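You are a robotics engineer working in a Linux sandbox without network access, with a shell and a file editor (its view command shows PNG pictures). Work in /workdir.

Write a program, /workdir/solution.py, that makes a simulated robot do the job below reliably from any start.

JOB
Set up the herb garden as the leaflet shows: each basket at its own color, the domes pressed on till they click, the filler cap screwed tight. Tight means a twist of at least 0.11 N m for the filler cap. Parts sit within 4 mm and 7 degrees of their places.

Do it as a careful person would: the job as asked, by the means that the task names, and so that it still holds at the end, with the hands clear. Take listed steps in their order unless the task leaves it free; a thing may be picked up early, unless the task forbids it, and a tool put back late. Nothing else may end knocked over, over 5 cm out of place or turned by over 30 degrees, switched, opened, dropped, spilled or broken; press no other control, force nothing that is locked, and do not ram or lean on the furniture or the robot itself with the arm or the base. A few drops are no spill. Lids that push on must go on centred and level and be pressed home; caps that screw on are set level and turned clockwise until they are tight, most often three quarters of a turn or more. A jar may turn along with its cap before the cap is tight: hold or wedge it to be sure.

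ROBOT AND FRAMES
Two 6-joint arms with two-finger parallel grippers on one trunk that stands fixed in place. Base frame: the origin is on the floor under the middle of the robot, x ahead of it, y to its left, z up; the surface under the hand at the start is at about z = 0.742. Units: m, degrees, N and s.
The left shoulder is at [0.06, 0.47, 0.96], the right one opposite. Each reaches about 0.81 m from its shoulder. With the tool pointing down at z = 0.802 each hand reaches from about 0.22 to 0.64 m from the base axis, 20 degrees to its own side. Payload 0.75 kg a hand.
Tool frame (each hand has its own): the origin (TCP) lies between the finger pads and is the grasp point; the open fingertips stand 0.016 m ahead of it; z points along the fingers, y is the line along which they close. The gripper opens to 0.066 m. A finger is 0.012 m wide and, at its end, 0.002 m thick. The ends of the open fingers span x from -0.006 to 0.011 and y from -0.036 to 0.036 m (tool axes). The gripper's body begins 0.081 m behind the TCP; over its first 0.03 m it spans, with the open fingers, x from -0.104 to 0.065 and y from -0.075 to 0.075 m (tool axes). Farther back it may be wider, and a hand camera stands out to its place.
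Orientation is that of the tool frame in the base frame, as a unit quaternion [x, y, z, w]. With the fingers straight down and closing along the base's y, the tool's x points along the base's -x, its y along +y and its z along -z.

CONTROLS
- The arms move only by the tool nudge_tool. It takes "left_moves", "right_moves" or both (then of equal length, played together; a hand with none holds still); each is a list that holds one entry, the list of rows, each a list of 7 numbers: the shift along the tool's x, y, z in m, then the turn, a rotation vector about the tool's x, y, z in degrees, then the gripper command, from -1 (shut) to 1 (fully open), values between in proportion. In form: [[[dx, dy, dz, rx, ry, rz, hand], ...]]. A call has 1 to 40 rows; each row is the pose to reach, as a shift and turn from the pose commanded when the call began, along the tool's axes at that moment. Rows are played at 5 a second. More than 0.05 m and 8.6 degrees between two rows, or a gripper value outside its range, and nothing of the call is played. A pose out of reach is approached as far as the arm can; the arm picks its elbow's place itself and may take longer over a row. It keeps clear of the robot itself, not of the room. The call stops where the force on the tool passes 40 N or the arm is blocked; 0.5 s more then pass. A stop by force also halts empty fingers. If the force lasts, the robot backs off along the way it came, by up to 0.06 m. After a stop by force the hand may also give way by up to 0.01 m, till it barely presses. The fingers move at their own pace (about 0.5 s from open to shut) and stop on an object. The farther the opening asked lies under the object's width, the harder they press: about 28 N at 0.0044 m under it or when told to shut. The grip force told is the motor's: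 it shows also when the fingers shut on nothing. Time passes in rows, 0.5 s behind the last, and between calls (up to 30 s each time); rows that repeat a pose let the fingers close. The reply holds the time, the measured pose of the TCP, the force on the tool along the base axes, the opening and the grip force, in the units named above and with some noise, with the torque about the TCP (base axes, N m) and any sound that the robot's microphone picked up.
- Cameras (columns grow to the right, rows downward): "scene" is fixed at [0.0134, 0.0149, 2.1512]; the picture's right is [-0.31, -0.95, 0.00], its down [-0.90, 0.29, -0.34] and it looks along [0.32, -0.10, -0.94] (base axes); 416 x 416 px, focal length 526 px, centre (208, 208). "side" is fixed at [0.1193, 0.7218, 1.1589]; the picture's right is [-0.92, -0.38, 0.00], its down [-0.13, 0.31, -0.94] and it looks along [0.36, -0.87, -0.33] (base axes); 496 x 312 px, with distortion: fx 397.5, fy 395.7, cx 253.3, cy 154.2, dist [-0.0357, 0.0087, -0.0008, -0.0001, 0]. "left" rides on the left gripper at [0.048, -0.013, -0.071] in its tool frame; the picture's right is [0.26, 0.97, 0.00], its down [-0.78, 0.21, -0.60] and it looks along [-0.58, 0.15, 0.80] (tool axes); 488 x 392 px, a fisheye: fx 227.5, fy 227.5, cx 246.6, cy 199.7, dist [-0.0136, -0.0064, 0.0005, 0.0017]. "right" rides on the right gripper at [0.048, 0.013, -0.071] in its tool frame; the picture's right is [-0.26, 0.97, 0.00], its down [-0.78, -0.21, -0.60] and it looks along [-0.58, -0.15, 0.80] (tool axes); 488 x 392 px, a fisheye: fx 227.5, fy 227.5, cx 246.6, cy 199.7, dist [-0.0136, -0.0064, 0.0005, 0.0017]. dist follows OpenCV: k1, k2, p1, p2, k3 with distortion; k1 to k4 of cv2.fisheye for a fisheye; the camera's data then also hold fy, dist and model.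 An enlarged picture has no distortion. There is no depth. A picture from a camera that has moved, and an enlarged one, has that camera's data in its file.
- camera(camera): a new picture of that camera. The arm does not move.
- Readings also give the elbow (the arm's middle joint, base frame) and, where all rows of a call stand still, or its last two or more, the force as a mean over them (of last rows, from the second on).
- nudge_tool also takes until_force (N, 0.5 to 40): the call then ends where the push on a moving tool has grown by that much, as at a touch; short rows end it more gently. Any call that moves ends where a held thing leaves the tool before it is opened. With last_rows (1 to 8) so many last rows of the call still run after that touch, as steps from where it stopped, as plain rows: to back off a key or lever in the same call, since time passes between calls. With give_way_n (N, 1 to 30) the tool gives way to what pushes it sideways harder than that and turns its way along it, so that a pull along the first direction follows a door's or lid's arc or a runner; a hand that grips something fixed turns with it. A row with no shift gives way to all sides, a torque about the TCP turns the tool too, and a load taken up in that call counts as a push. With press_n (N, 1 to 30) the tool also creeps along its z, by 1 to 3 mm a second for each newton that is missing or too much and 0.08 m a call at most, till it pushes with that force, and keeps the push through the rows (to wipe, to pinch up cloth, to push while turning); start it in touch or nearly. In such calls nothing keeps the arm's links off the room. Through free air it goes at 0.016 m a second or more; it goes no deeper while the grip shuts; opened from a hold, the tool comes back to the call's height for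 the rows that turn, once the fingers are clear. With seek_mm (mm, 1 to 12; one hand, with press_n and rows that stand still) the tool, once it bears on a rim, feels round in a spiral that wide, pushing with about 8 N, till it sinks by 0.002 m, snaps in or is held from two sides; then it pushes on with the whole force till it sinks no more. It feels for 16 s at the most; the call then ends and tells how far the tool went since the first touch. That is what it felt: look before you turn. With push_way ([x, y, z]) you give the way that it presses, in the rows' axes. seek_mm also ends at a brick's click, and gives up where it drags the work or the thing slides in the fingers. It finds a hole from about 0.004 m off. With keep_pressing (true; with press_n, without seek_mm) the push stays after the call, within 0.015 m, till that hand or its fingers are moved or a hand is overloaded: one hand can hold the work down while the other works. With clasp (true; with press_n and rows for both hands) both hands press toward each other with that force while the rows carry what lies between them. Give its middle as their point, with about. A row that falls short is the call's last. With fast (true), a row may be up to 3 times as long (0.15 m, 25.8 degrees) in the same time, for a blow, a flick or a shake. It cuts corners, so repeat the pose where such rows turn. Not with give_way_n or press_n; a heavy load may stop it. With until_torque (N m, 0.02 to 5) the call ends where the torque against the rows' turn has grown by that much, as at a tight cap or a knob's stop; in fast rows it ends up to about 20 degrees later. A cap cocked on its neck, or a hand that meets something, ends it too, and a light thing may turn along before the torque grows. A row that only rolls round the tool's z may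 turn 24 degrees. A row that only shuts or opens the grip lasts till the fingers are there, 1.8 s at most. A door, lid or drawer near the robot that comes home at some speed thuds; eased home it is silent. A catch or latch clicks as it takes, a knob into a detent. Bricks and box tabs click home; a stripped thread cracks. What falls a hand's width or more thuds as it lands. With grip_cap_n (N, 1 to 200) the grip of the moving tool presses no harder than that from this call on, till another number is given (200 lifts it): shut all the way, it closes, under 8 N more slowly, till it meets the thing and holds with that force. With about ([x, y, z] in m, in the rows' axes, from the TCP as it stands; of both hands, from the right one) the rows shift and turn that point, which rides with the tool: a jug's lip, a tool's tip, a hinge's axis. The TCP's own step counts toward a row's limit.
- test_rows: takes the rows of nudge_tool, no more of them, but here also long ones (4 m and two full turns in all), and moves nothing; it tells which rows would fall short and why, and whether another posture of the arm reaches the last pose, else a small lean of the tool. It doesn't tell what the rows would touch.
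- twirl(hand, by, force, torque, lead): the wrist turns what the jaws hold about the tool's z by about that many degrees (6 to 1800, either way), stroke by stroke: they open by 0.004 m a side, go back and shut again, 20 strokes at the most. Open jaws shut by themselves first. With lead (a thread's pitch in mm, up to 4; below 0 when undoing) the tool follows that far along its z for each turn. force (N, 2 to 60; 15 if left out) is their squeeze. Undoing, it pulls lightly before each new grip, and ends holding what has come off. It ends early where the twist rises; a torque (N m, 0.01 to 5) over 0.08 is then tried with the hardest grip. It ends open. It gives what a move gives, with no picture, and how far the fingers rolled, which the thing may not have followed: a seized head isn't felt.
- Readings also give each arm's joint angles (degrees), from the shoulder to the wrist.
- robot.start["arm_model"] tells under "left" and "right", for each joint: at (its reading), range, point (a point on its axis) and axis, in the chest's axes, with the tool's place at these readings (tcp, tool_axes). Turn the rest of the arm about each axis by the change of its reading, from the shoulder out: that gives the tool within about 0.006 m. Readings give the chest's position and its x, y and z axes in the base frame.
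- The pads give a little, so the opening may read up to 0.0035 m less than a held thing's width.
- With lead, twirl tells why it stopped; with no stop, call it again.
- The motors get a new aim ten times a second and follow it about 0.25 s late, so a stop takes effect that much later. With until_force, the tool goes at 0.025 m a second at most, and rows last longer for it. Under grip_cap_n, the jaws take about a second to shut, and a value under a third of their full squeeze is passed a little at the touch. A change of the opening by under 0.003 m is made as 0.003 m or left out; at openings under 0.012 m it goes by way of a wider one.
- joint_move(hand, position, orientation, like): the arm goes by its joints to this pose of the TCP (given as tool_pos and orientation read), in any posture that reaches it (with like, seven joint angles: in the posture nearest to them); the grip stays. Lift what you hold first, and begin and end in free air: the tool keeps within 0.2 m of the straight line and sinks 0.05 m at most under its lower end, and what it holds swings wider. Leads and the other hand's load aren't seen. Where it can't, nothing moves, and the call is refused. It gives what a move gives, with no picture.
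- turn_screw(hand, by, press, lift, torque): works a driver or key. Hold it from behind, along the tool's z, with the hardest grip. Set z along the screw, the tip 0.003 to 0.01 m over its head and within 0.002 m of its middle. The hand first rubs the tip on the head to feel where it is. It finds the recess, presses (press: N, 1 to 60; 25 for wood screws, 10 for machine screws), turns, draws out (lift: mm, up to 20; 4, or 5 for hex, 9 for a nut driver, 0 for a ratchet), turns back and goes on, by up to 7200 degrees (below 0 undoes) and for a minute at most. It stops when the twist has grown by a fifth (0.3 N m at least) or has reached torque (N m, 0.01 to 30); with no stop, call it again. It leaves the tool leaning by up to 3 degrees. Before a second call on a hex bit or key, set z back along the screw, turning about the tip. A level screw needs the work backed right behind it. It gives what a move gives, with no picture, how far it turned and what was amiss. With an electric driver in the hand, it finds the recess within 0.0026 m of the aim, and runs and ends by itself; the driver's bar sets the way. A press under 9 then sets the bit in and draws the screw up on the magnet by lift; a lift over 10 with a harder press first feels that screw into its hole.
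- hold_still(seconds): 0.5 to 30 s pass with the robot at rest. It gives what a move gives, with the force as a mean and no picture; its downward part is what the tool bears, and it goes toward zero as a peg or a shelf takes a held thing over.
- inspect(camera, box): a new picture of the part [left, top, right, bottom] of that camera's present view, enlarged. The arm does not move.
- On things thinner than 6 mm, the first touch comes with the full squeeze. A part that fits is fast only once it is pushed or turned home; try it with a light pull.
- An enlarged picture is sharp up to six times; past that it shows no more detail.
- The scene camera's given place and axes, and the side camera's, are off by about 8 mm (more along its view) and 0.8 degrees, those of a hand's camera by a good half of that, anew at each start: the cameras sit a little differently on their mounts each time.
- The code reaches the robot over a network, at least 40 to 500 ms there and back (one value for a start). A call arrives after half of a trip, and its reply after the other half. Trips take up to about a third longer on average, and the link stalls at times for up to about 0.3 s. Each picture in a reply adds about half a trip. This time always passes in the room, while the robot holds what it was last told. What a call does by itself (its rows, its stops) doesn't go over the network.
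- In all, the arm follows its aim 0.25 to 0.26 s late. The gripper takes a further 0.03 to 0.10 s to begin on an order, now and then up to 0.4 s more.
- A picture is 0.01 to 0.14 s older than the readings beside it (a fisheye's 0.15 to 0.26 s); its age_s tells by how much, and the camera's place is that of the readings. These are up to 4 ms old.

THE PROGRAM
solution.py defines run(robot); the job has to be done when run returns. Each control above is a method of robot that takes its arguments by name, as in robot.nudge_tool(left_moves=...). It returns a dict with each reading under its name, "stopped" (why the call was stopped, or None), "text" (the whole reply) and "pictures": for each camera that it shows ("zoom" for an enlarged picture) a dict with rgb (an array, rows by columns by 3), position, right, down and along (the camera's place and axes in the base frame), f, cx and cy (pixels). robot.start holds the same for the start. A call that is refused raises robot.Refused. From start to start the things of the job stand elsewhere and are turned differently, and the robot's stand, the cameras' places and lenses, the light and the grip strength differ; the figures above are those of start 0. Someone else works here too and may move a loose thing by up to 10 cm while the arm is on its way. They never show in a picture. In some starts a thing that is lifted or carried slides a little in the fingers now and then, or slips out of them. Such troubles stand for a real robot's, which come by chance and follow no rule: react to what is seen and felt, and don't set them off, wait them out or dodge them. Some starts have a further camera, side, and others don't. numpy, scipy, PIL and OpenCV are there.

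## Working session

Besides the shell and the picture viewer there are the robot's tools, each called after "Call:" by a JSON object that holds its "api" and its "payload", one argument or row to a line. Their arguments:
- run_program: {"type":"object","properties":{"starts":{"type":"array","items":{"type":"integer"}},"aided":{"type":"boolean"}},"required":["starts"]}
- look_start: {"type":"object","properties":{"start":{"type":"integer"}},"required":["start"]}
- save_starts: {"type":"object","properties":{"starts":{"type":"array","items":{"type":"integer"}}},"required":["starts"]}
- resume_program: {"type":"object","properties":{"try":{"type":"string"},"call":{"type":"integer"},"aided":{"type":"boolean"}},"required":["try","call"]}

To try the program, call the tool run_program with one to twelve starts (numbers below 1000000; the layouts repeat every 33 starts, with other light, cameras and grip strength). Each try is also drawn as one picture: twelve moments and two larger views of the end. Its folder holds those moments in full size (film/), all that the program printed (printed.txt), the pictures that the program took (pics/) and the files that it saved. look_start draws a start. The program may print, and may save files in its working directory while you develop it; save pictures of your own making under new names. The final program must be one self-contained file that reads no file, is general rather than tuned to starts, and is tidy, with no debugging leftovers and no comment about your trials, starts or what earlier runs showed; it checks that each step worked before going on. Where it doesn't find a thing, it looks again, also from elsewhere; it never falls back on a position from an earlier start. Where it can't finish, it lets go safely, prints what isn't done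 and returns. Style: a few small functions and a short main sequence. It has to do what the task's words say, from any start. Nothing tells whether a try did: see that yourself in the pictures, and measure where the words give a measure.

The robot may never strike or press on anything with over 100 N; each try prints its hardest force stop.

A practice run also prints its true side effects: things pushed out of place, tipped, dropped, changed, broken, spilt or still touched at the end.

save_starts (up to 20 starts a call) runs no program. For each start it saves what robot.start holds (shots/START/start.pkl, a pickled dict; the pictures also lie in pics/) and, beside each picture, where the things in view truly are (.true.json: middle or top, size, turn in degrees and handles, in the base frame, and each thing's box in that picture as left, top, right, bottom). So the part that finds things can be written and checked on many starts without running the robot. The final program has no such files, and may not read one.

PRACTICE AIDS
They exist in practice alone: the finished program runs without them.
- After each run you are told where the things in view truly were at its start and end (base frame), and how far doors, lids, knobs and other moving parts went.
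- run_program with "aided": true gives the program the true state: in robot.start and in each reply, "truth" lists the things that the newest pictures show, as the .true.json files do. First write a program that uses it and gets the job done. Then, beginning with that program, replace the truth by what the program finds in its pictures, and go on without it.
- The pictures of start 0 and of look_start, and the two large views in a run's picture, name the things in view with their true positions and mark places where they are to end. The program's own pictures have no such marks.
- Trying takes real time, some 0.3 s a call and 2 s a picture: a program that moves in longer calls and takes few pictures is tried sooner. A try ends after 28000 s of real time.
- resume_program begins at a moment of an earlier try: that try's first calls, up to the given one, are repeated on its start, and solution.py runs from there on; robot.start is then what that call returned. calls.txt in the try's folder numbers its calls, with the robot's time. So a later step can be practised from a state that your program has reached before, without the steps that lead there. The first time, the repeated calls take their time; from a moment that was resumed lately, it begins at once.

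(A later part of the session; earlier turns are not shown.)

```bash
cd /workdir && cat src/f_chain.py src/g_belief.py src/h_map.py src/i_arm.py
```

```text
# ---------------------------------------------------------------- arm geometry

AXES = np.array([Z, Y, Y, X, Y, X])
LINKS = np.array([(0, 0, 0), (0, 0, 0), (0.06, 0, 0.3), (0.2, 0, 0), (0.1, 0, 0), (0, 0, 0)])
HAND, FOLD = 0.1997, np.array([0, 0, np.pi / 2, 0, 0, 0])
LOWEST, HIGHEST = np.radians([(-175, -104, 2, -175, -105, -175), (175, 70, 178, 175, 126, 175)])
MASSES = np.array([0, 0.79, 0.32, 0.41, 0.12, 0.65])
CENTRES = np.array([(0, 0, 0, 1), (0.02, 0, 0.2, 1), (0.105, 0, 0, 1), (0.05, 0, 0, 1), (0.046, 0, 0.01, 1),
                    (0.11, 0, 0.01, 1)])


def chain(q):
    """Frames of the six links and of the tool, from the shoulder."""
    frames, T = [], np.eye(4)
    for axis, link, angle in zip(AXES, LINKS, q - FOLD):
        T = T @ pose(link, axis * angle)
        frames.append(T)
    return np.array(frames + [T @ pose(HAND * X, Y * np.pi / 2)])


def jacobian(frames):
    """Shift of the TCP and turn of the tool, in base axes, for each joint."""
    axes = np.einsum('nij,nj->ni', frames[:6, :3, :3], AXES)
    return np.vstack([np.cross(axes, frames[6, :3, 3] - frames[:6, :3, 3]).T, axes.T])


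def joints_for(T):
    """Joint angles for tool poses given from the shoulder; nan where they are out of reach."""
    wrist = T[..., :3, 3] - HAND * T[..., :3, 2]
    upper, lower, crank = np.linalg.norm(LINKS[2]), 0.3, np.arctan2(0.06, 0.3)
    span = np.linalg.norm(wrist, axis=-1)
    span = np.where((span < upper + lower) & (span > 0.05), span, np.nan)
    waist = np.arctan2(wrist[..., 1], wrist[..., 0])
    shoulder = np.arccos(wrist[..., 2] / span) - np.arccos((upper ** 2 + span ** 2 - lower ** 2) / (2 * upper * span))
    elbow = np.arccos((span ** 2 - upper ** 2 - lower ** 2) / (2 * upper * lower))
    pitch = shoulder + elbow
    along = np.stack([np.sin(pitch) * np.cos(waist), np.sin(pitch) * np.sin(waist), np.cos(pitch)], -1)
    across = np.stack([-np.sin(waist), np.cos(waist), 0 * waist], -1)
    R = np.stack([along, across, np.cross(along, across)], -2) @ T[..., :3, :3]
    return np.stack([waist, shoulder - crank, elbow + crank, np.arctan2(R[..., 1, 2], -R[..., 2, 2]),
                     np.arccos(R[..., 0, 2].clip(-1, 1)), np.arctan2(R[..., 0, 1], -R[..., 0, 0])], -1)


def weight(frames):
    """Torque of the arm's own weight at each joint."""
    loads = np.einsum('nij,nj->ni', frames[:6], CENTRES) * MASSES[:, None]
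    loads = np.cumsum(loads[::-1], 0)[::-1]
    moments = np.cross(loads[:, :3] - loads[:, 3:] * frames[:6, :3, 3], -9.81 * Z)
    return np.einsum('nij,nj,ni->n', frames[:6, :3, :3], AXES, moments)


# ---------------------------------------------------------------- where things are

class Belief:
    """Kalman filter over the poses of the parts, the cameras' mounts and the arms' errors."""

    def __init__(self):
        self.frames, self.cov = [], np.zeros((0, 0))

    def enter(self, frame):
        self.frames.append(frame)
        self.cov = np.pad(self.cov, (0, 6))
        return slice(len(self.cov) - 6, len(self.cov))

    def update(self, H, info, pull):
        gain = self.cov @ H.T @ np.linalg.inv(np.eye(len(H)) + info @ H @ self.cov @ H.T)
        self.cov -= gain @ info @ H @ self.cov
        self.cov = (self.cov + self.cov.T) / 2
        step = gain @ pull
        for frame in self.frames:
            frame.shift(step[frame.slot])


class Frame:
    """An uncertain pose within a parent frame."""

    def __init__(self, belief, parent, local, cov):
        self.belief, self.slot = belief, belief.enter(self)
        self.put(parent, local, cov)

    def put(self, parent, local, cov, keep=0.0):
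        """Sets the pose anew, keeping only a share of what was known of it."""
        self.parent, self.local = parent, local
        self.belief.cov[self.slot] *= keep
        self.belief.cov[:, self.slot] *= keep
        self.loosen((1 - keep ** 2) * cov)

    def loosen(self, cov):
        self.belief.cov[self.slot, self.slot] += cov

    def shift(self, step):
        self.local = moved(self.local, step)

    @property
    def T(self):
        return self.parent.T @ self.local if self.parent else self.local

    def motion(self):
        return carry(self.T)

    def slope(self):
        """How the frame moves in the base frame with each unknown of the filter."""
        H = self.parent.slope() if self.parent else np.zeros((6, len(self.belief.cov)))
        H[:, self.slot] = self.motion()
        return H

    def slope_in(self, other):
        """The same as seen from another frame, along this frame's own axes."""
        return carry(inv(self.T)) @ (self.slope() - other.slope())


class Joints(Frame):
    """The tool's pose from the shoulder. Its unknowns are the joints' zero errors, which leave the TCP
    in place at the home posture."""

    HOME = joints_for(pose((0.13, 0, -0.17), Y * np.pi))

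    def __init__(self, belief, shoulder):
        super().__init__(belief, shoulder, pose(), np.diag(np.radians([0.9, 0.4, 0.4, 2.4, 2.4, 3.2]) ** 2))
        self.read, self.zero = self.HOME, np.zeros(6)
        self.shift(0)

    def shift(self, step):
        self.zero = self.zero + step
        self.origin = pose((chain(self.HOME) - chain(self.HOME + self.zero))[6, :3, 3])
        self.local = self.origin @ chain(self.read + self.zero)[6]

    def motion(self):
        J = jacobian(chain(self.read + self.zero))
        J[:3] -= jacobian(chain(self.HOME + self.zero))[:3]
        return carry(pose(self.T[:3, 3])) @ J


def level(T, mm, degrees):
    """A spread given along the base's axes, in the axes of the pose T."""
    A = carry(pose(turn=T[:3, :3].T))
    return A @ spread(mm, degrees) @ A.T


class Part(Frame):
    """A thing of the kit; it has no parent while it is not known where it is."""

    def __init__(self, belief, name, kind, colour):
        super().__init__(belief, None, pose(), spread(0, 0))
        self.name, self.kind, self.colour = name, kind, colour

    def attach(self, parent, mm, degrees, T=None):
        T = self.T if T is None else T
        self.put(parent, inv(parent.T) @ T, level(T, mm, degrees))

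    def jolt(self):
        """How the part may move unnoticed: by sliding on the table, in the fingers or in its seat."""
        if not self.parent.parent:
            return level(self.T, (5, 5, 0.2), (0.2, 0.2, 4))
        if isinstance(self.parent, Part):
            return spread((1.5, 1.5, 3), 3)
        A = carry(inv(self.local) @ pose(TIP))
        return A @ spread((3, 0.5, 4), (4, 12, 4)) @ A.T

    def slide(self, mm, degrees):
        """Allows for the part having slid on what it stands on."""
        self.loosen(level(self.T, (mm, mm, 0), (0, 0, degrees)))


class Camera(Frame):
    def __init__(self, robot, name, belief, parent, local, cov):
        super().__init__(belief, parent, local, cov)
        self.robot, self.name, self.fingers = robot, name, Shape()

    def shoot(self):
        self.whole = View(self.robot.camera(camera=self.name)['pictures'][self.name], self)
        return self.whole

    def zoom(self, middle, half):
        """An enlarged picture of a square of the last whole one."""
        size = self.whole.size
        half = np.clip(half, size[0] / 12, size.min() / 2)
        middle = np.clip(middle, half, size - half)
        reply = self.robot.inspect(camera=self.name, box=np.r_[middle - half, middle + half].astype(int).tolist())
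        return View(reply['pictures']['zoom'], self, self.whole)


# ---------------------------------------------------------------- finding things by colour

# Red and blue against green, and brightness, as logarithms against the table's colour: means, then spreads.
COLOURS = {'table': (0, 0, -0.05, 0.025, 0.022, 0.35), 'white': (0.09, 0.085, 0.1, 0.028, 0.028, 0.35),
           'grey': (0.075, 0.12, -0.15, 0.045, 0.045, 0.28), 'clear': (-0.018, 0.068, 0.1, 0.025, 0.024, 0.25),
           'dark': (-0.04, 0.16, -1.2, 0.11, 0.1, 0.35), 'brown': (0.41, -0.3, -1.2, 0.12, 0.2, 0.4),
           'green': (-1.2, -0.65, -0.6, 0.4, 0.22, 0.5), 'yellow': (0.28, -1.4, -0.2, 0.08, 0.4, 0.5),
           'blue': (-1.0, 0.45, -0.5, 0.35, 0.15, 0.5), 'purple': (0.87, 1.15, -1.5, 0.3, 0.35, 0.7),
           'orange': (0.76, -1.15, -0.6, 0.14, 0.35, 0.5), 'shade': (-0.07, -0.03, -0.8, 0.08, 0.06, 0.25)}
CELL, CORNER, CELLS = 2 * MM, np.array([0.1, -0.85]), np.array([500, 800])
BASE_PLATE = Shape(box(-200, 182, -650, 650, 790, 835))


def colours_of(rgb, table):
    """For each colour's name, the pixels that may have that colour."""
    light = np.log(rgb + 8) - np.log(table + 8)
    values = np.stack([light[..., 0] - light[..., 1], light[..., 2] - light[..., 1], light[..., 1]], -1)
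    costs = np.array([(((values - c[:3]) / c[3:]) ** 2).sum(-1) for c in np.float32(list(COLOURS.values()))])
    return {name: (cost < costs.min(0) + 3) & (cost <= costs[0]) & (cost < 14) for name, cost in zip(COLOURS, costs)}


class TableMap:
    """Pictures of one camera, thrown onto the table's plane and sorted by colour."""

    def __init__(self, views, table):
        self.table, self.eye, camera = table, apply(inv(table.T), views[0].T[:3, 3]), views[0].camera
        flat = CORNER + CELL * np.indices(CELLS).transpose(1, 2, 0)
        points = apply(table.T, np.dstack([flat, 0 * flat[..., 0]]))
        rgb, self.seen = np.zeros(points.shape, np.float32), np.zeros(CELLS, bool)
        for view in views:
            pixels = view.pixels(points)
            shown = view.shows(pixels, 1)
            rgb[shown], self.seen = view.sample(pixels)[shown], self.seen | shown
        if camera.parent:
            local = apply(inv(camera.parent.T), points[self.seen])
            self.seen[self.seen] = ~camera.fingers.hides(local, camera.local[:3, 3], 1.5 * MM)
        self.seen &= ~self.shadow(BASE_PLATE, inv(table.T))
        rgb = cv2.GaussianBlur(rgb, (0, 0), 0.8)
        middle = self.seen & (np.abs(flat - (0.47, 0)) < (0.2, 0.45)).all(2)
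        top = middle & (rgb[..., 1] >= np.percentile(rgb[middle, 1], 30))
        for _ in range(2):
            self.colours = colours_of(rgb, np.median(rgb[top] / rgb[top, 1:2], 0) * np.median(rgb[top, 1]))
            top = self.colours['table'] & middle
        self.bare = self.seen & (self.colours['table'] | self.colours['shade'])

    def top(self):
        """The part of the table's top that is in view."""
        bare = cv2.morphologyEx(np.uint8(self.seen & self.colours['table']), cv2.MORPH_OPEN, np.ones((7, 7)))
        outline = max(cv2.findContours(bare, cv2.RETR_EXTERNAL, cv2.CHAIN_APPROX_SIMPLE)[0], key=cv2.contourArea)
        return cv2.fillConvexPoly(0 * bare, cv2.convexHull(outline), 1)

    def cells(self, points):
        """Where points above the table appear in the map."""
        scale = self.eye[2] / np.maximum(self.eye[2] - points[..., 2:], 0.02)
        return (self.eye[:2] + scale * (points[..., :2] - self.eye[:2]) - CORNER) / CELL

    def shadow(self, shape, T, low=(0, 0), size=CELLS):
        mask = np.zeros(size, np.uint8)
        for solid in shape.solids:
            corners = (self.cells(apply(T, solid.corners)) - low)[:, ::-1]
            cv2.fillConvexPoly(mask, cv2.convexHull(np.int32(8 * corners)), 1, shift=3)
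        return mask > 0

    def match(self, shape, T, marks, reach):
        """How well the part's shadow fits the marks near the pose T, and the pose where it fits best."""
        cells = self.cells(apply(T, shape.corners()))
        low, size = np.int32(cells.min(0)) - 4, np.int32(np.ptp(cells, axis=0)) + 10
        inside = np.float32(self.shadow(shape, T, low, size))
        ring = cv2.dilate(inside, np.ones((7, 7))) - inside
        window = cv2.warpAffine(marks, np.float32([[1, 0, reach - low[1]], [0, 1, reach - low[0]]]),
                                tuple(size[::-1] + 2 * reach))
        scores = (cv2.matchTemplate(window, inside / inside.sum(), cv2.TM_CCORR)
                  - cv2.matchTemplate(np.maximum(window, 0), ring / ring.sum(), cv2.TM_CCORR))
        step = np.array(np.unravel_index(scores.argmax(), scores.shape)) - reach
        return scores.max(), pose(np.r_[step * CELL, 0]) @ T

    def candidates(self, part, others, rests, region):
        """Scores and poses on the table at which the part may be, the best first."""
        free = self.seen * cv2.dilate(region, np.ones((15, 15)))
        for other in others:
            free[self.shadow(other.kind.shape, inv(self.table.T) @ other.T)] = 0
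        free, own = cv2.erode(free, np.ones((3, 3))), self.colours[part.colour]
        marks = np.float32(free * np.select([own, self.bare], [1, -0.7], -0.2))
        blobs = cv2.morphologyEx(free * own, cv2.MORPH_CLOSE, np.ones((3, 3)))
        _, _, stats, middles = cv2.connectedComponentsWithStats(cv2.morphologyEx(blobs, cv2.MORPH_OPEN, np.ones((3, 3))))
        shape, found = part.kind.shape, []
        area = self.shadow(shape, pose((0.45, 0, 0)) @ part.kind.rest).sum()
        for stat, middle in zip(stats[1:], middles[1:]):
            if 0.25 * area < stat[4] < 10 * area:
                reach = int(max(stat[2:4]) / 3 + 4)
                for rest in rests:
                    upright = part.kind.round and abs(rest[2, 2]) > 0.9
                    tries = [self.match(shape, self.centred(shape, T @ rest, middle[::-1]), marks, reach)
                             for T in turns(1 if upright else 48)]
                    for i, (score, T) in enumerate(tries):
                        if score >= max(0.15, tries[i - 1][0], tries[(i + 1) % len(tries)][0]):
                            found.append(self.match(shape, T, marks, reach))
        return sorted(found, key=lambda pair: -pair[0])

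    def centred(self, shape, T, cell):
        for _ in range(4):
            cells = self.cells(apply(T, shape.corners()))
            T = pose(np.r_[0.9 * CELL * (cell - (cells.max(0) + cells.min(0)) / 2), 0]) @ T
        return T


# ---------------------------------------------------------------- moving an arm

PLAY = spread(0.35, 0.1)
STIFFNESS = np.array([150, 265, 227, 80, 80, 30])
# A joint rests behind its command by so many degrees: in any case, for each N m of weight,
# for the way that it last turned, and for that way and each N m. The spreads of these follow.
LAG = np.radians([(0, 0, 0.17, 0), (-0.16, -0.12, 0.2, 0.085), (0, -0.09, 0.42, 0), (0, -0.5, 0.15, 0),
                  (0, -0.24, 0.2, 0), (0, 0, 0.2, 0)])
LAG_SPREAD = np.radians([(0.03, 0, 0.06, 0), (0.1, 0.02, 0.1, 0.02), (0.1, 0.02, 0.12, 0), (0.05, 0.1, 0.06, 0),
                         (0.05, 0.1, 0.06, 0), (0.05, 0, 0.06, 0)])


class Trouble(Exception):
    """A step did not go as planned."""


class Arm:
    def __init__(self, robot, name, belief):
        self.robot, self.name, self.side = robot, name, 1 if name == 'left' else -1
        self.foot = pose((0.06, 0.47 * self.side, 0.96))
        self.shoulder = Frame(belief, None, self.foot, spread(1, (0.1, 0.1, 0)))
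        self.joints = Joints(belief, self.shoulder)
        self.tool = Frame(belief, self.joints, pose(), PLAY)
        self.command, self.opening, self.squeeze, self.load, self.clicks = None, OPEN, 200, None, 0
        self.read(robot.start)
        picture = robot.start['pictures'][name]
        self.mount = inv(self.foot @ chain(self.joints.read)[6]) @ View(picture, None).given
        self.camera = Camera(robot, name, belief, self.tool, self.mount, spread((3, 3.5, 7), 0.25))
        self.lag, self.lag_cov = LAG.T.flatten(), np.diag(LAG_SPREAD.T.flatten() ** 2)

    def read(self, reply):
        turn = Rotation.from_quat(reply[self.name + '_orientation']).as_matrix()
        self.note(pose(reply[self.name + '_tool_pos'], turn))
        self.width, self.torque = reply[self.name + '_grip_width'], reply[self.name + '_torque']
        self.clicks += 'click' in reply['text']

    def note(self, T):
        """Takes in the tool's pose as the motors tell it."""
        q = joints_for(inv(self.foot) @ T)
        keep = np.exp(-np.linalg.norm(q - self.joints.read) ** 2 / 0.5)
        self.tool.put(self.joints, moved(pose(), keep * twist(self.tool.local)), PLAY, keep)
        self.joints.read = q
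        self.joints.shift(0)

    def shoot(self):
        view = self.camera.shoot()
        self.note(view.given @ inv(self.mount))
        self.camera.fingers = finger_shape(round(self.width / MM))
        return view

    def aim(self, T):
        """The joint readings at which the tool truly is at the pose T."""
        return joints_for(inv(self.shoulder.T @ self.joints.origin) @ T @ inv(self.tool.local)) - self.joints.zero

    def reached(self, q):
        return self.shoulder.T @ self.joints.origin @ chain(q + self.joints.zero)[6]

    def above(self, T, height, span=0.588):
        """The pose T lifted, and drawn toward the shoulder as far as it then has to be."""
        wrist = apply(raised(T, height), -HAND * Z) - self.shoulder.T[:3, 3] - self.joints.origin[:3, 3]
        excess = np.hypot(*wrist[:2]) - np.sqrt(max(span ** 2 - wrist[2] ** 2, 0.01))
        return pose(np.r_[-unit(wrist[:2]) * max(excess, 0), height]) @ T

    def reset(self):
        """Makes the commanded pose known, which all rows are reckoned from."""
        T = raised(self.foot @ chain(self.joints.read)[6], 0.015)
        self.read(self.robot.joint_move(hand=self.name, position=T[:3, 3].tolist(),
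                                        orientation=Rotation.from_matrix(T[:3, :3]).as_quat().tolist()))
        self.command = joints_for(inv(self.foot) @ T)

    def play(self, commands, **stops):
        """Sends joint commands as rows."""
        for first in range(0, len(commands), 40):
            start, batch = inv(chain(self.command)[6]), commands[first:first + 40]
            rows = [[*twist(start @ chain(q)[6]) / (1, 1, 1, DEG, DEG, DEG), 2 * self.opening / OPEN - 1] for q in batch]
            reply = self.robot.nudge_tool(grip_cap_n=self.squeeze, **stops, **{self.name + '_moves': [np.array(rows).tolist()]})
            self.read(reply)
            self.command = self.joints.read if reply['stopped'] else batch[-1]
            if reply['stopped']:
                raise Trouble(reply['stopped'])

    def follow(self, path, pace, push=None, **stops):
        """Moves along joint readings, leading each joint by its lag. A move that may touch something
        is given a push: the force in N with which it ends pressing down."""
        commands, last = [self.command], self.joints.read
        for q in path:
            frames, way = chain(q), np.tanh((q - last) * len(path) / (0.05 * DEG))
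            give, load = jacobian(frames)[2] / STIFFNESS, weight(frames)
            terms = np.hstack([np.diag(term) for term in (np.ones(6), load, way, way * np.abs(load))])
            lead = terms @ self.lag + give * (self.load.kind.weight if self.load else 0)
            commands += [last + lead, q + lead]
            last = q
        self.play(timed(np.array(commands + [commands[-1] - (push or 0) * give]), pace), **stops)
        if push is None:
            self.learn(terms, np.abs(way) > 0.7, last - self.joints.read, np.linalg.norm(last - commands[0]))

    def learn(self, terms, driven, miss, stride):
        """Improves the lags from where a move through free air has ended."""
        back = np.linalg.pinv(jacobian(chain(self.joints.read)), 0.01)
        scatter = back @ spread((0.6, 0.6, 1), 0.12) @ back.T + (0.06 * DEG) ** 2 * np.eye(6)
        self.lag_cov[:6, :6] += min(0.05 + stride, 0.6) * scatter
        H = terms[driven]
        gain = self.lag_cov @ H.T @ np.linalg.inv(H @ self.lag_cov @ H.T + scatter[driven][:, driven])
        self.lag += gain @ np.clip(miss[driven], -DEG, DEG)
        self.lag_cov -= gain @ H @ self.lag_cov

    def line(self, T, push=None):
        start = self.tool.T
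        step = twist(inv(start) @ T)
        count = int(max(np.linalg.norm(step[:3]) / 0.012, np.linalg.norm(step[3:]) / 0.1)) + 1
        path = self.aim(np.array([moved(start, step * (k + 1) / count) for k in range(count)]))
        if not ((path > LOWEST) & (path < HIGHEST)).all():
            raise Trouble('it is out of reach')
        self.follow(path, 0.5, push)

    def rise(self, height):
        self.line(self.above(self.tool.T, height), push=0)

    def grip(self, opening, squeeze=200):
        self.opening, self.squeeze = min(opening, OPEN), squeeze
        self.play([self.command] * 3)


def timed(path, pace):
    """Rows along a path of joint commands that start and end gently and keep to the limits of a row."""
    poses = [chain(q)[6] for q in path]
    steps = np.array([twist(inv(a) @ b) for a, b in zip(poses, poses[1:])])
    lengths = np.max([np.linalg.norm(steps[:, :3], axis=1) / 0.042, np.linalg.norm(steps[:, 3:], axis=1) / (8 * DEG),
                      np.abs(np.diff(path, axis=0)).max(1) / (12 * DEG)], 0)
    count = int(lengths.sum() / pace) + 3
    speeds = np.minimum(np.minimum(np.arange(count) + 1, count - np.arange(count)) / 3, 1)
    marks = np.r_[np.cumsum(speeds) / speeds.sum(), 1] * lengths.sum()
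    return np.column_stack([np.interp(marks, np.r_[0, np.cumsum(lengths)], joint) for joint in path.T])
```

```bash
cd /workdir && cat src/j_bench.py src/k_plan.py src/l_look.py
```

```text
# ---------------------------------------------------------------- the work place

HERBS = ('green', 'yellow', 'blue', 'purple', 'orange')


class Bench:
    """The arms, the cameras and all that is known of the things on the table."""

    def __init__(self, robot):
        self.belief = belief = Belief()
        self.table = Frame(belief, None, pose(0.742 * Z), spread((0, 0, 8), (0.1, 0.1, 0)))
        self.scene = Camera(robot, 'scene', belief, None, View(robot.start['pictures']['scene'], None).given,
                            spread((6, 6, 12), 0.6))
        self.arms = [Arm(robot, name, belief) for name in ('left', 'right')]
        self.parts, self.top = [], np.zeros(CELLS, np.uint8)
        self.leaflet, self.tank = self.add('leaflet', LEAFLET, 'white'), self.add('tank', TANK, 'white')
        self.deck, self.lamp = self.add('deck', DECK, 'dark'), self.add('lamp', LAMP, 'white')
        self.post = self.add('post', POST, 'grey')
        self.baskets = {colour: self.add(colour + ' basket', BASKET, colour) for colour in HERBS}
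        self.cap, self.pump = self.add('filler cap', CAP, 'blue'), self.add('pump', PUMP, 'dark')
        self.sponges = [self.add('sponge', SPONGE, 'brown') for _ in HERBS]
        self.domes = [self.add('dome', DOME, 'clear') for _ in HERBS]
        for arm in self.arms:
            view, fingers = View(robot.start['pictures'][arm.name], arm.camera), finger_shape(round(arm.width / MM))
            self.accept(Fit(view, arm.tool, lambda T: fingers.edges, inv(arm.mount), self.doubt(view, arm.tool)))

    def add(self, name, kind, colour):
        self.parts.append(Part(self.belief, name, kind, colour))
        return self.parts[-1]

    def known(self, *but):
        return [part for part in self.parts if part.parent and part not in but]

    def edges(self, view, part, T):
        """The edge points of a part that can be seen when T is its pose in the camera."""
        eye, shape = inv(T)[:3, 3], part.kind.shape
        edges = shape.seen_from(eye)
        edges = edges[view.shows(view.project(apply(T, edges[:, :3])))]
        screens = [(other.kind.shape, inv(other.T) @ view.T @ T, -0.3 * MM) for other in self.known(part)]
        screens += [] if shape.clear else [(shape, pose(), -0.15 * MM)]
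        for screen, U, margin in screens + [(view.camera.fingers, view.camera.local @ view.aim @ T, 0.8 * MM)]:
            edges = edges[~screen.hides(apply(U, edges[:, :3]), apply(U, eye), margin)]
        return edges

    def doubt(self, view, frame):
        """Covariance of a frame's pose in the camera."""
        H = frame.slope_in(view.camera)
        return H @ self.belief.cov @ H.T + spread(0.3, 0.2)

    def fit(self, view, part):
        return Fit(view, part, lambda T: self.edges(view, part, T), inv(view.T) @ part.T, self.doubt(view, part))

    def accept(self, fit, least=0.55):
        if fit.share > least:
            step = twist(inv(fit.frame.T) @ fit.view.T @ fit.T)
            trust = np.linalg.inv(np.eye(6) + fit.info @ slack(fit.T, fit.middle))
            self.belief.update(fit.frame.slope_in(fit.view.camera), trust @ fit.info, trust @ (fit.pull + fit.info @ step))
        return fit.share > least

    def observe(self, view, part):
        """Follows a part in a picture. Where its outline fits poorly, it may have slid or been knocked."""
        fit = self.fit(view, part)
        if fit.count > 25 and fit.share < 0.8:
            other = wide_fit(view, part, lambda T: self.edges(view, part, T), self.doubt(view, part) + part.jolt(), 8)
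            if other.count > 25 and other.share > max(fit.share + 0.1, 0.7):
                part.loosen(part.jolt())
                fit = other
        return self.accept(fit)

    def orient(self, view):
        """Finds a hand camera's pose from all known parts at once, while its arm's errors are unknown."""
        def edges_at(T):
            return np.vstack([turned(U, self.edges(view, part, T @ U)) for part, U in layout])
        layout = [(part, inv(self.tank.T) @ part.T) for part in self.known(self.leaflet)]
        cov = self.belief.cov.copy()
        found = self.accept(wide_fit(view, self.tank, edges_at, self.doubt(view, self.tank), 50), 0.6)
        self.belief.cov += 0.03 * (cov - self.belief.cov)
        return found

    def find(self, views, parts):
        """Looks for these parts all over the table, as far as the pictures of one camera show it."""
        chart = TableMap(views, self.table)
        self.top |= chart.top()
        fits = []
        for part in parts:
            best, least = None, 0.9
            for score, T in chart.candidates(part, self.known(part), [part.kind.rest], self.top)[:4]:
                part.attach(self.table, (4, 4, 0.1), (0.1, 0.1, 5), self.table.T @ T)
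                fit = self.fit(max(views, key=lambda view: view.margin(apply(part.T, part.kind.shape.corners()))), part)
                if fit.share > 0.5 and score + fit.share > least:
                    best, least = (T, fit), score + fit.share
            part.put(None, pose(), spread(0, 0))
            if best:
                part.attach(self.table, (100, 100, 0.1), (0.1, 0.1, 20), self.table.T @ best[0])
                fits.append(best[1])
        for fit in fits:
            self.accept(fit, 0)

    def survey(self, parts):
        """Looks for these parts with the scene camera."""
        whole = self.scene.shoot()
        ground = whole.pixels([(x, y, 0.74) for x in np.linspace(0.25, 0.7, 5) for y in np.linspace(-0.6, 0.45, 10)])
        middles = np.unique(np.clip(np.round(4 * ground / whole.size), 1, 3), axis=0) * whole.size / 4
        self.find([self.scene.zoom(middle, whole.size[0] / 4) for middle in middles], parts)

    def room(self, points, things):
        """How far points are from the table, the robot's base plate and these shapes at their poses."""
        gaps = np.minimum(points[..., 2] - self.table.T[2, 3], BASE_PLATE.distance(points) - 0.01)
        low, high = points.reshape(-1, 3).min(0) - 0.03, points.reshape(-1, 3).max(0) + 0.03
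        for shape, T in things:
            corners = apply(T, shape.corners())
            if (corners.max(0) > low).all() and (corners.min(0) < high).all():
                gaps = np.minimum(gaps, shape.distance(apply(inv(T), points)))
        return gaps

    def things(self, *but):
        return [(part.kind.shape, part.T) for part in self.known(*but)]

    def hand_room(self, tools, width, things):
        """Room around the gripper at these poses; more is asked for the farther from the fingertips."""
        dots = gripper_dots(width)
        return (self.room(spread_out(tools, dots), things) - 0.04 * (TIP[2] - dots[:, 2])).min(-1)


def slack(T, middle):
    """What a single picture cannot tell of a part whose pose in the camera is T, about the middle of what it shows."""
    sight = apply(T, middle)
    far, A = np.linalg.norm(sight), carry(pose(middle, T[:3, :3].T @ rot(cross(Z, unit(sight)))))
    return A @ spread((0.1 + 0.4 * far, 0.1 + 0.4 * far, 2 * far + 6 * far ** 2), (1.2 * far, 1.2 * far, 0.2 * far)) @ A.T


def turned(T, edges):
    return np.column_stack([apply(T, edges[:, :3]), edges[:, 3:6] @ T[:3, :3].T, edges[:, 6:9] @ T[:3, :3].T, edges[:, 9]])


def spread_out(poses, points):
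    return points @ poses[..., :3, :3].swapaxes(-1, -2) + poses[..., None, :3, 3]


# ---------------------------------------------------------------- choosing grips and ways

def strain(arm, tools):
    """How awkward these tool poses are for the arm; infinite where it cannot work there."""
    waist, shoulder, elbow, forearm, wrist, roll = np.moveaxis(arm.aim(tools), -1, 0) / DEG
    able = ((np.abs(waist) < 120) & (shoulder < 66) & (elbow > 33) & (elbow < 165) & (np.abs(forearm) < 140)
            & (wrist > 18) & (wrist < 120) & (np.abs(roll) < 163))
    cost = ((np.maximum(60 - elbow, 0) / 12) ** 2 + (np.maximum(40 - wrist, 0) / 15) ** 2
            + (forearm / 100) ** 2 + (roll / 200) ** 2)
    return np.where(able, cost, np.inf)


def hold_costs(bench, tools, rise):
    """Cost for each arm of working at these tool poses and of rising from them."""
    tilt = np.arccos(np.clip(-tools[..., 2, 2], -1, 1)) / DEG
    sight = np.arccos(np.clip(-tools[..., 2, :3] @ (-0.58, 0, 0.8), -1, 1)) / DEG
    cost = 6 * np.tanh((tilt / 50) ** 2) + (np.maximum(sight - 65, 0) / 12) ** 2
    return np.array([cost + (strain(arm, tools) + strain(arm, raised(tools, rise))) / 2 for arm in bench.arms])


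def options(bench, part, T, rise, grips=None):
    """Tool poses, by grip and turn, for the part at the pose T, and their costs for each arm."""
    grips = grips or part.kind.grips
    tools = T @ part.kind.alike @ np.array([grip.T for grip in grips])[:, None]
    costs, things = hold_costs(bench, tools, rise), bench.things(part)
    for i, grip in enumerate(grips):
        able = np.isfinite(costs[:, i]).any(0)
        if able.any():
            room = bench.hand_room(tools[i, able], grip.width + SPARE, things)
            costs[:, i, able] += np.where(room > 0, 4 * np.exp(-np.abs(room) / (3 * MM)), np.inf) + grip.cost
    return tools, costs


def cheapest(costs):
    return np.unravel_index(costs.argmin(), costs.shape)


def stopovers(bench, part):
    """Poses on free places of the table where the part could be put down for a new grip."""
    inside = cv2.erode(bench.top, np.ones((21, 21)))
    poses = [T @ part.kind.rest for T in turns(1 if part.kind.round else 16)]
    places = np.array([pose((x, y, 0)) for x in np.arange(0.24, 0.6, 0.025) for y in np.arange(-0.5, 0.45, 0.025)])
    poses = (places[:, None] @ poses).reshape(-1, 4, 4)
    cells = np.int32((spread_out(poses, 0.6 * part.kind.shape.corners())[..., :2] - CORNER) / CELL)
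    return bench.table.T @ poses[inside[cells[..., 0], cells[..., 1]].all(1)]


def plan(bench, part, goal):
    """Arm, grip and the tool's pose on the part for taking it, and a stopover if that grip cannot bring it to its goal."""
    tools, taking = options(bench, part, part.T, 0.03)
    leaving = options(bench, part, goal, part.kind.depth + 0.01)[1].min(2)
    costs, stop = taking + leaving[..., None], None
    if costs.min() > 9:
        poses = stopovers(bench, part)
        holds = part.kind.alike[::3 if part.kind.round else 1] @ np.array([grip.T for grip in part.kind.grips])[:, None]
        between = np.array([hold_costs(bench, poses[:, None] @ hold, 0.03).min(2) for hold in holds]).transpose(2, 1, 0)
        rough = (taking.min(2) + between).min((1, 2)) + (between + leaving).min((1, 2))
        free = (poses[i] for i in np.argsort(rough) if rough[i] + 5 < costs.min() and has_room(bench, part, poses[i]))
        for T in islice(free, 12):
            between = options(bench, part, T, 0.03)[1].min(2)
            total = taking + between[..., None] + (between + leaving).min() + 5
            if total.min() < costs.min():
                costs, stop = total, T
    if np.isinf(costs.min()):
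        raise Trouble('no grip reaches both the part and its place')
    arm, grip, turn = cheapest(costs)
    return bench.arms[arm], part.kind.grips[grip], inv(part.T) @ tools[grip, turn], stop


def has_room(bench, part, T):
    shape = part.kind.shape
    return all(min(other.distance(apply(inv(U) @ T, shape.dots)).min(), shape.distance(apply(inv(T) @ U, other.dots)).min())
               > 0.015 for other, U in bench.things(part) + [(BASE_PLATE, pose(-0.05 * Z))])


def way_room(bench, arm, path):
    tools, things = np.array([arm.reached(q) for q in path]), bench.things(arm.load)
    room = bench.hand_room(tools, max(arm.width, arm.opening), things)
    if arm.load:
        room = np.minimum(room, bench.room(spread_out(tools @ arm.load.local, arm.load.kind.shape.dots), things).min(1))
    return room


def travel(bench, arm, goal):
    """Takes the tool through free air to a pose: up, across and down."""
    start, best = arm.tool.T, (np.inf, None)
    for height, span in product((0, 0.03, 0.06, 0.1, 0.15, 0.2), (0.588, 0.5, 0.42)):
        top = max(start[2, 3], goal[2, 3]) + height
        up, down = [arm.aim(np.array([arm.above(T, h) for h in np.linspace(0, top - T[2, 3], int((top - T[2, 3]) / 0.025) + 2)]
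                                     + [arm.above(T, top - T[2, 3], span)])) for T in (start, goal)]
        across = np.linspace(up[-1], down[-1], int(np.abs(up[-1] - down[-1]).max() / (4 * DEG)) + 2)
        path = np.vstack([up, across, down[::-1]])
        path = path[1:][np.abs(np.diff(path, axis=0)).max(1) > 1e-6]
        if len(path) == 0:
            return
        if ((path > LOWEST) & (path < HIGHEST)).all():
            room, places = way_room(bench, arm, np.vstack([up[0], path])), np.array([arm.reached(q) for q in path])
            ends = [gap + 0.3 * np.linalg.norm((places - T)[:, :2, 3], axis=1) - MM for gap, T in ((min(room[0], 0), start), (room[-1], goal))]
            lack = (np.minimum(np.min(ends, 0), 0.022) - room[1:]).max()
            best = min(best, (lack, path), key=lambda pair: pair[0])
            if lack < 0:
                break
    if best[0] > 0.015:
        raise Trouble('no free way')
    arm.follow(best[1], 1)


def park(bench, arm):
    home = pose((0.21, 0.58 * arm.side, 1.08), Z * 0.6 * arm.side) @ pose(turn=Y * np.pi)
    if np.linalg.norm((arm.tool.T - home)[:3, 3]) > 0.03:
        travel(bench, arm, home)


def call_up(bench, arm):
    """Clears the way for this arm."""
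    for other in bench.arms:
        if other is not arm:
            park(bench, other)


# ---------------------------------------------------------------- looking around

def viewpoint(arm, target, heading, tilt, distance):
    """A tool pose that has the target before the fingers; the heading counts from the way out from the shoulder."""
    out = target - arm.foot[:3, 3]
    T = pose(target, Z * (np.arctan2(out[1], out[0]) + heading * DEG)) @ pose(turn=Y * (180 - tilt) * DEG)
    return arm.above(T @ pose(distance * np.array([0.2, 0, -1])), 0, 0.56)


def calibrate(bench, arm):
    """Learns the arm's errors from views of the parts in several postures."""
    tank = bench.tank.T[:3, 3]
    near = np.array([0.38, 0.3 * arm.side, tank[2]])
    oriented = False
    for target, heading, tilt, distance in ((tank, 0, 0, 0.24), (near, 0, 0, 0.2), (near, 70 * arm.side, -15, 0.16),
                                            (tank, 50 * arm.side, 20, 0.2), (tank, -30 * arm.side, 25, 0.18)):
        travel(bench, arm, viewpoint(arm, target, heading, tilt, distance))
        view = arm.shoot()
        oriented = oriented or bench.orient(view)
        if oriented:
            for part in bench.known():
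                if np.linalg.norm((part.T - view.T)[:3, 3]) < 0.42:
                    bench.observe(view, part)
    if not oriented:
        raise Trouble(f'the {arm.name} camera does not show the parts')
    park(bench, arm)


def search_table(bench, parts):
    """Finds these parts anew: from above, and where that fails with the hands' cameras."""
    call_up(bench, None)
    for part in parts:
        part.parent = None
    bench.survey(parts)
    for arm in bench.arms[::-1]:
        for x, y in ((0.3, 0.58), (0.55, 0.55), (0.6, 0.25), (0.45, 0.05), (0.24, 0.15), (0.26, 0.35)):
            missing = [part for part in parts if not part.parent]
            if missing and not arm.load:
                travel(bench, arm, viewpoint(arm, np.array([x, y * arm.side, bench.table.T[2, 3]]), 0, -10, 0.24))
                bench.find([arm.shoot()], missing)
        park(bench, arm)


def look_around(bench):
    for arm in bench.arms:
        arm.reset()
        arm.line(arm.above(arm.tool.T, max(1.03 - arm.tool.T[2, 3], 0.01)))
    call_up(bench, None)
    bench.survey(bench.parts)
    for arm in bench.arms:
        calibrate(bench, arm)
    missing = [part for part in bench.parts if not part.parent]
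    if missing:
        search_table(bench, missing)
```

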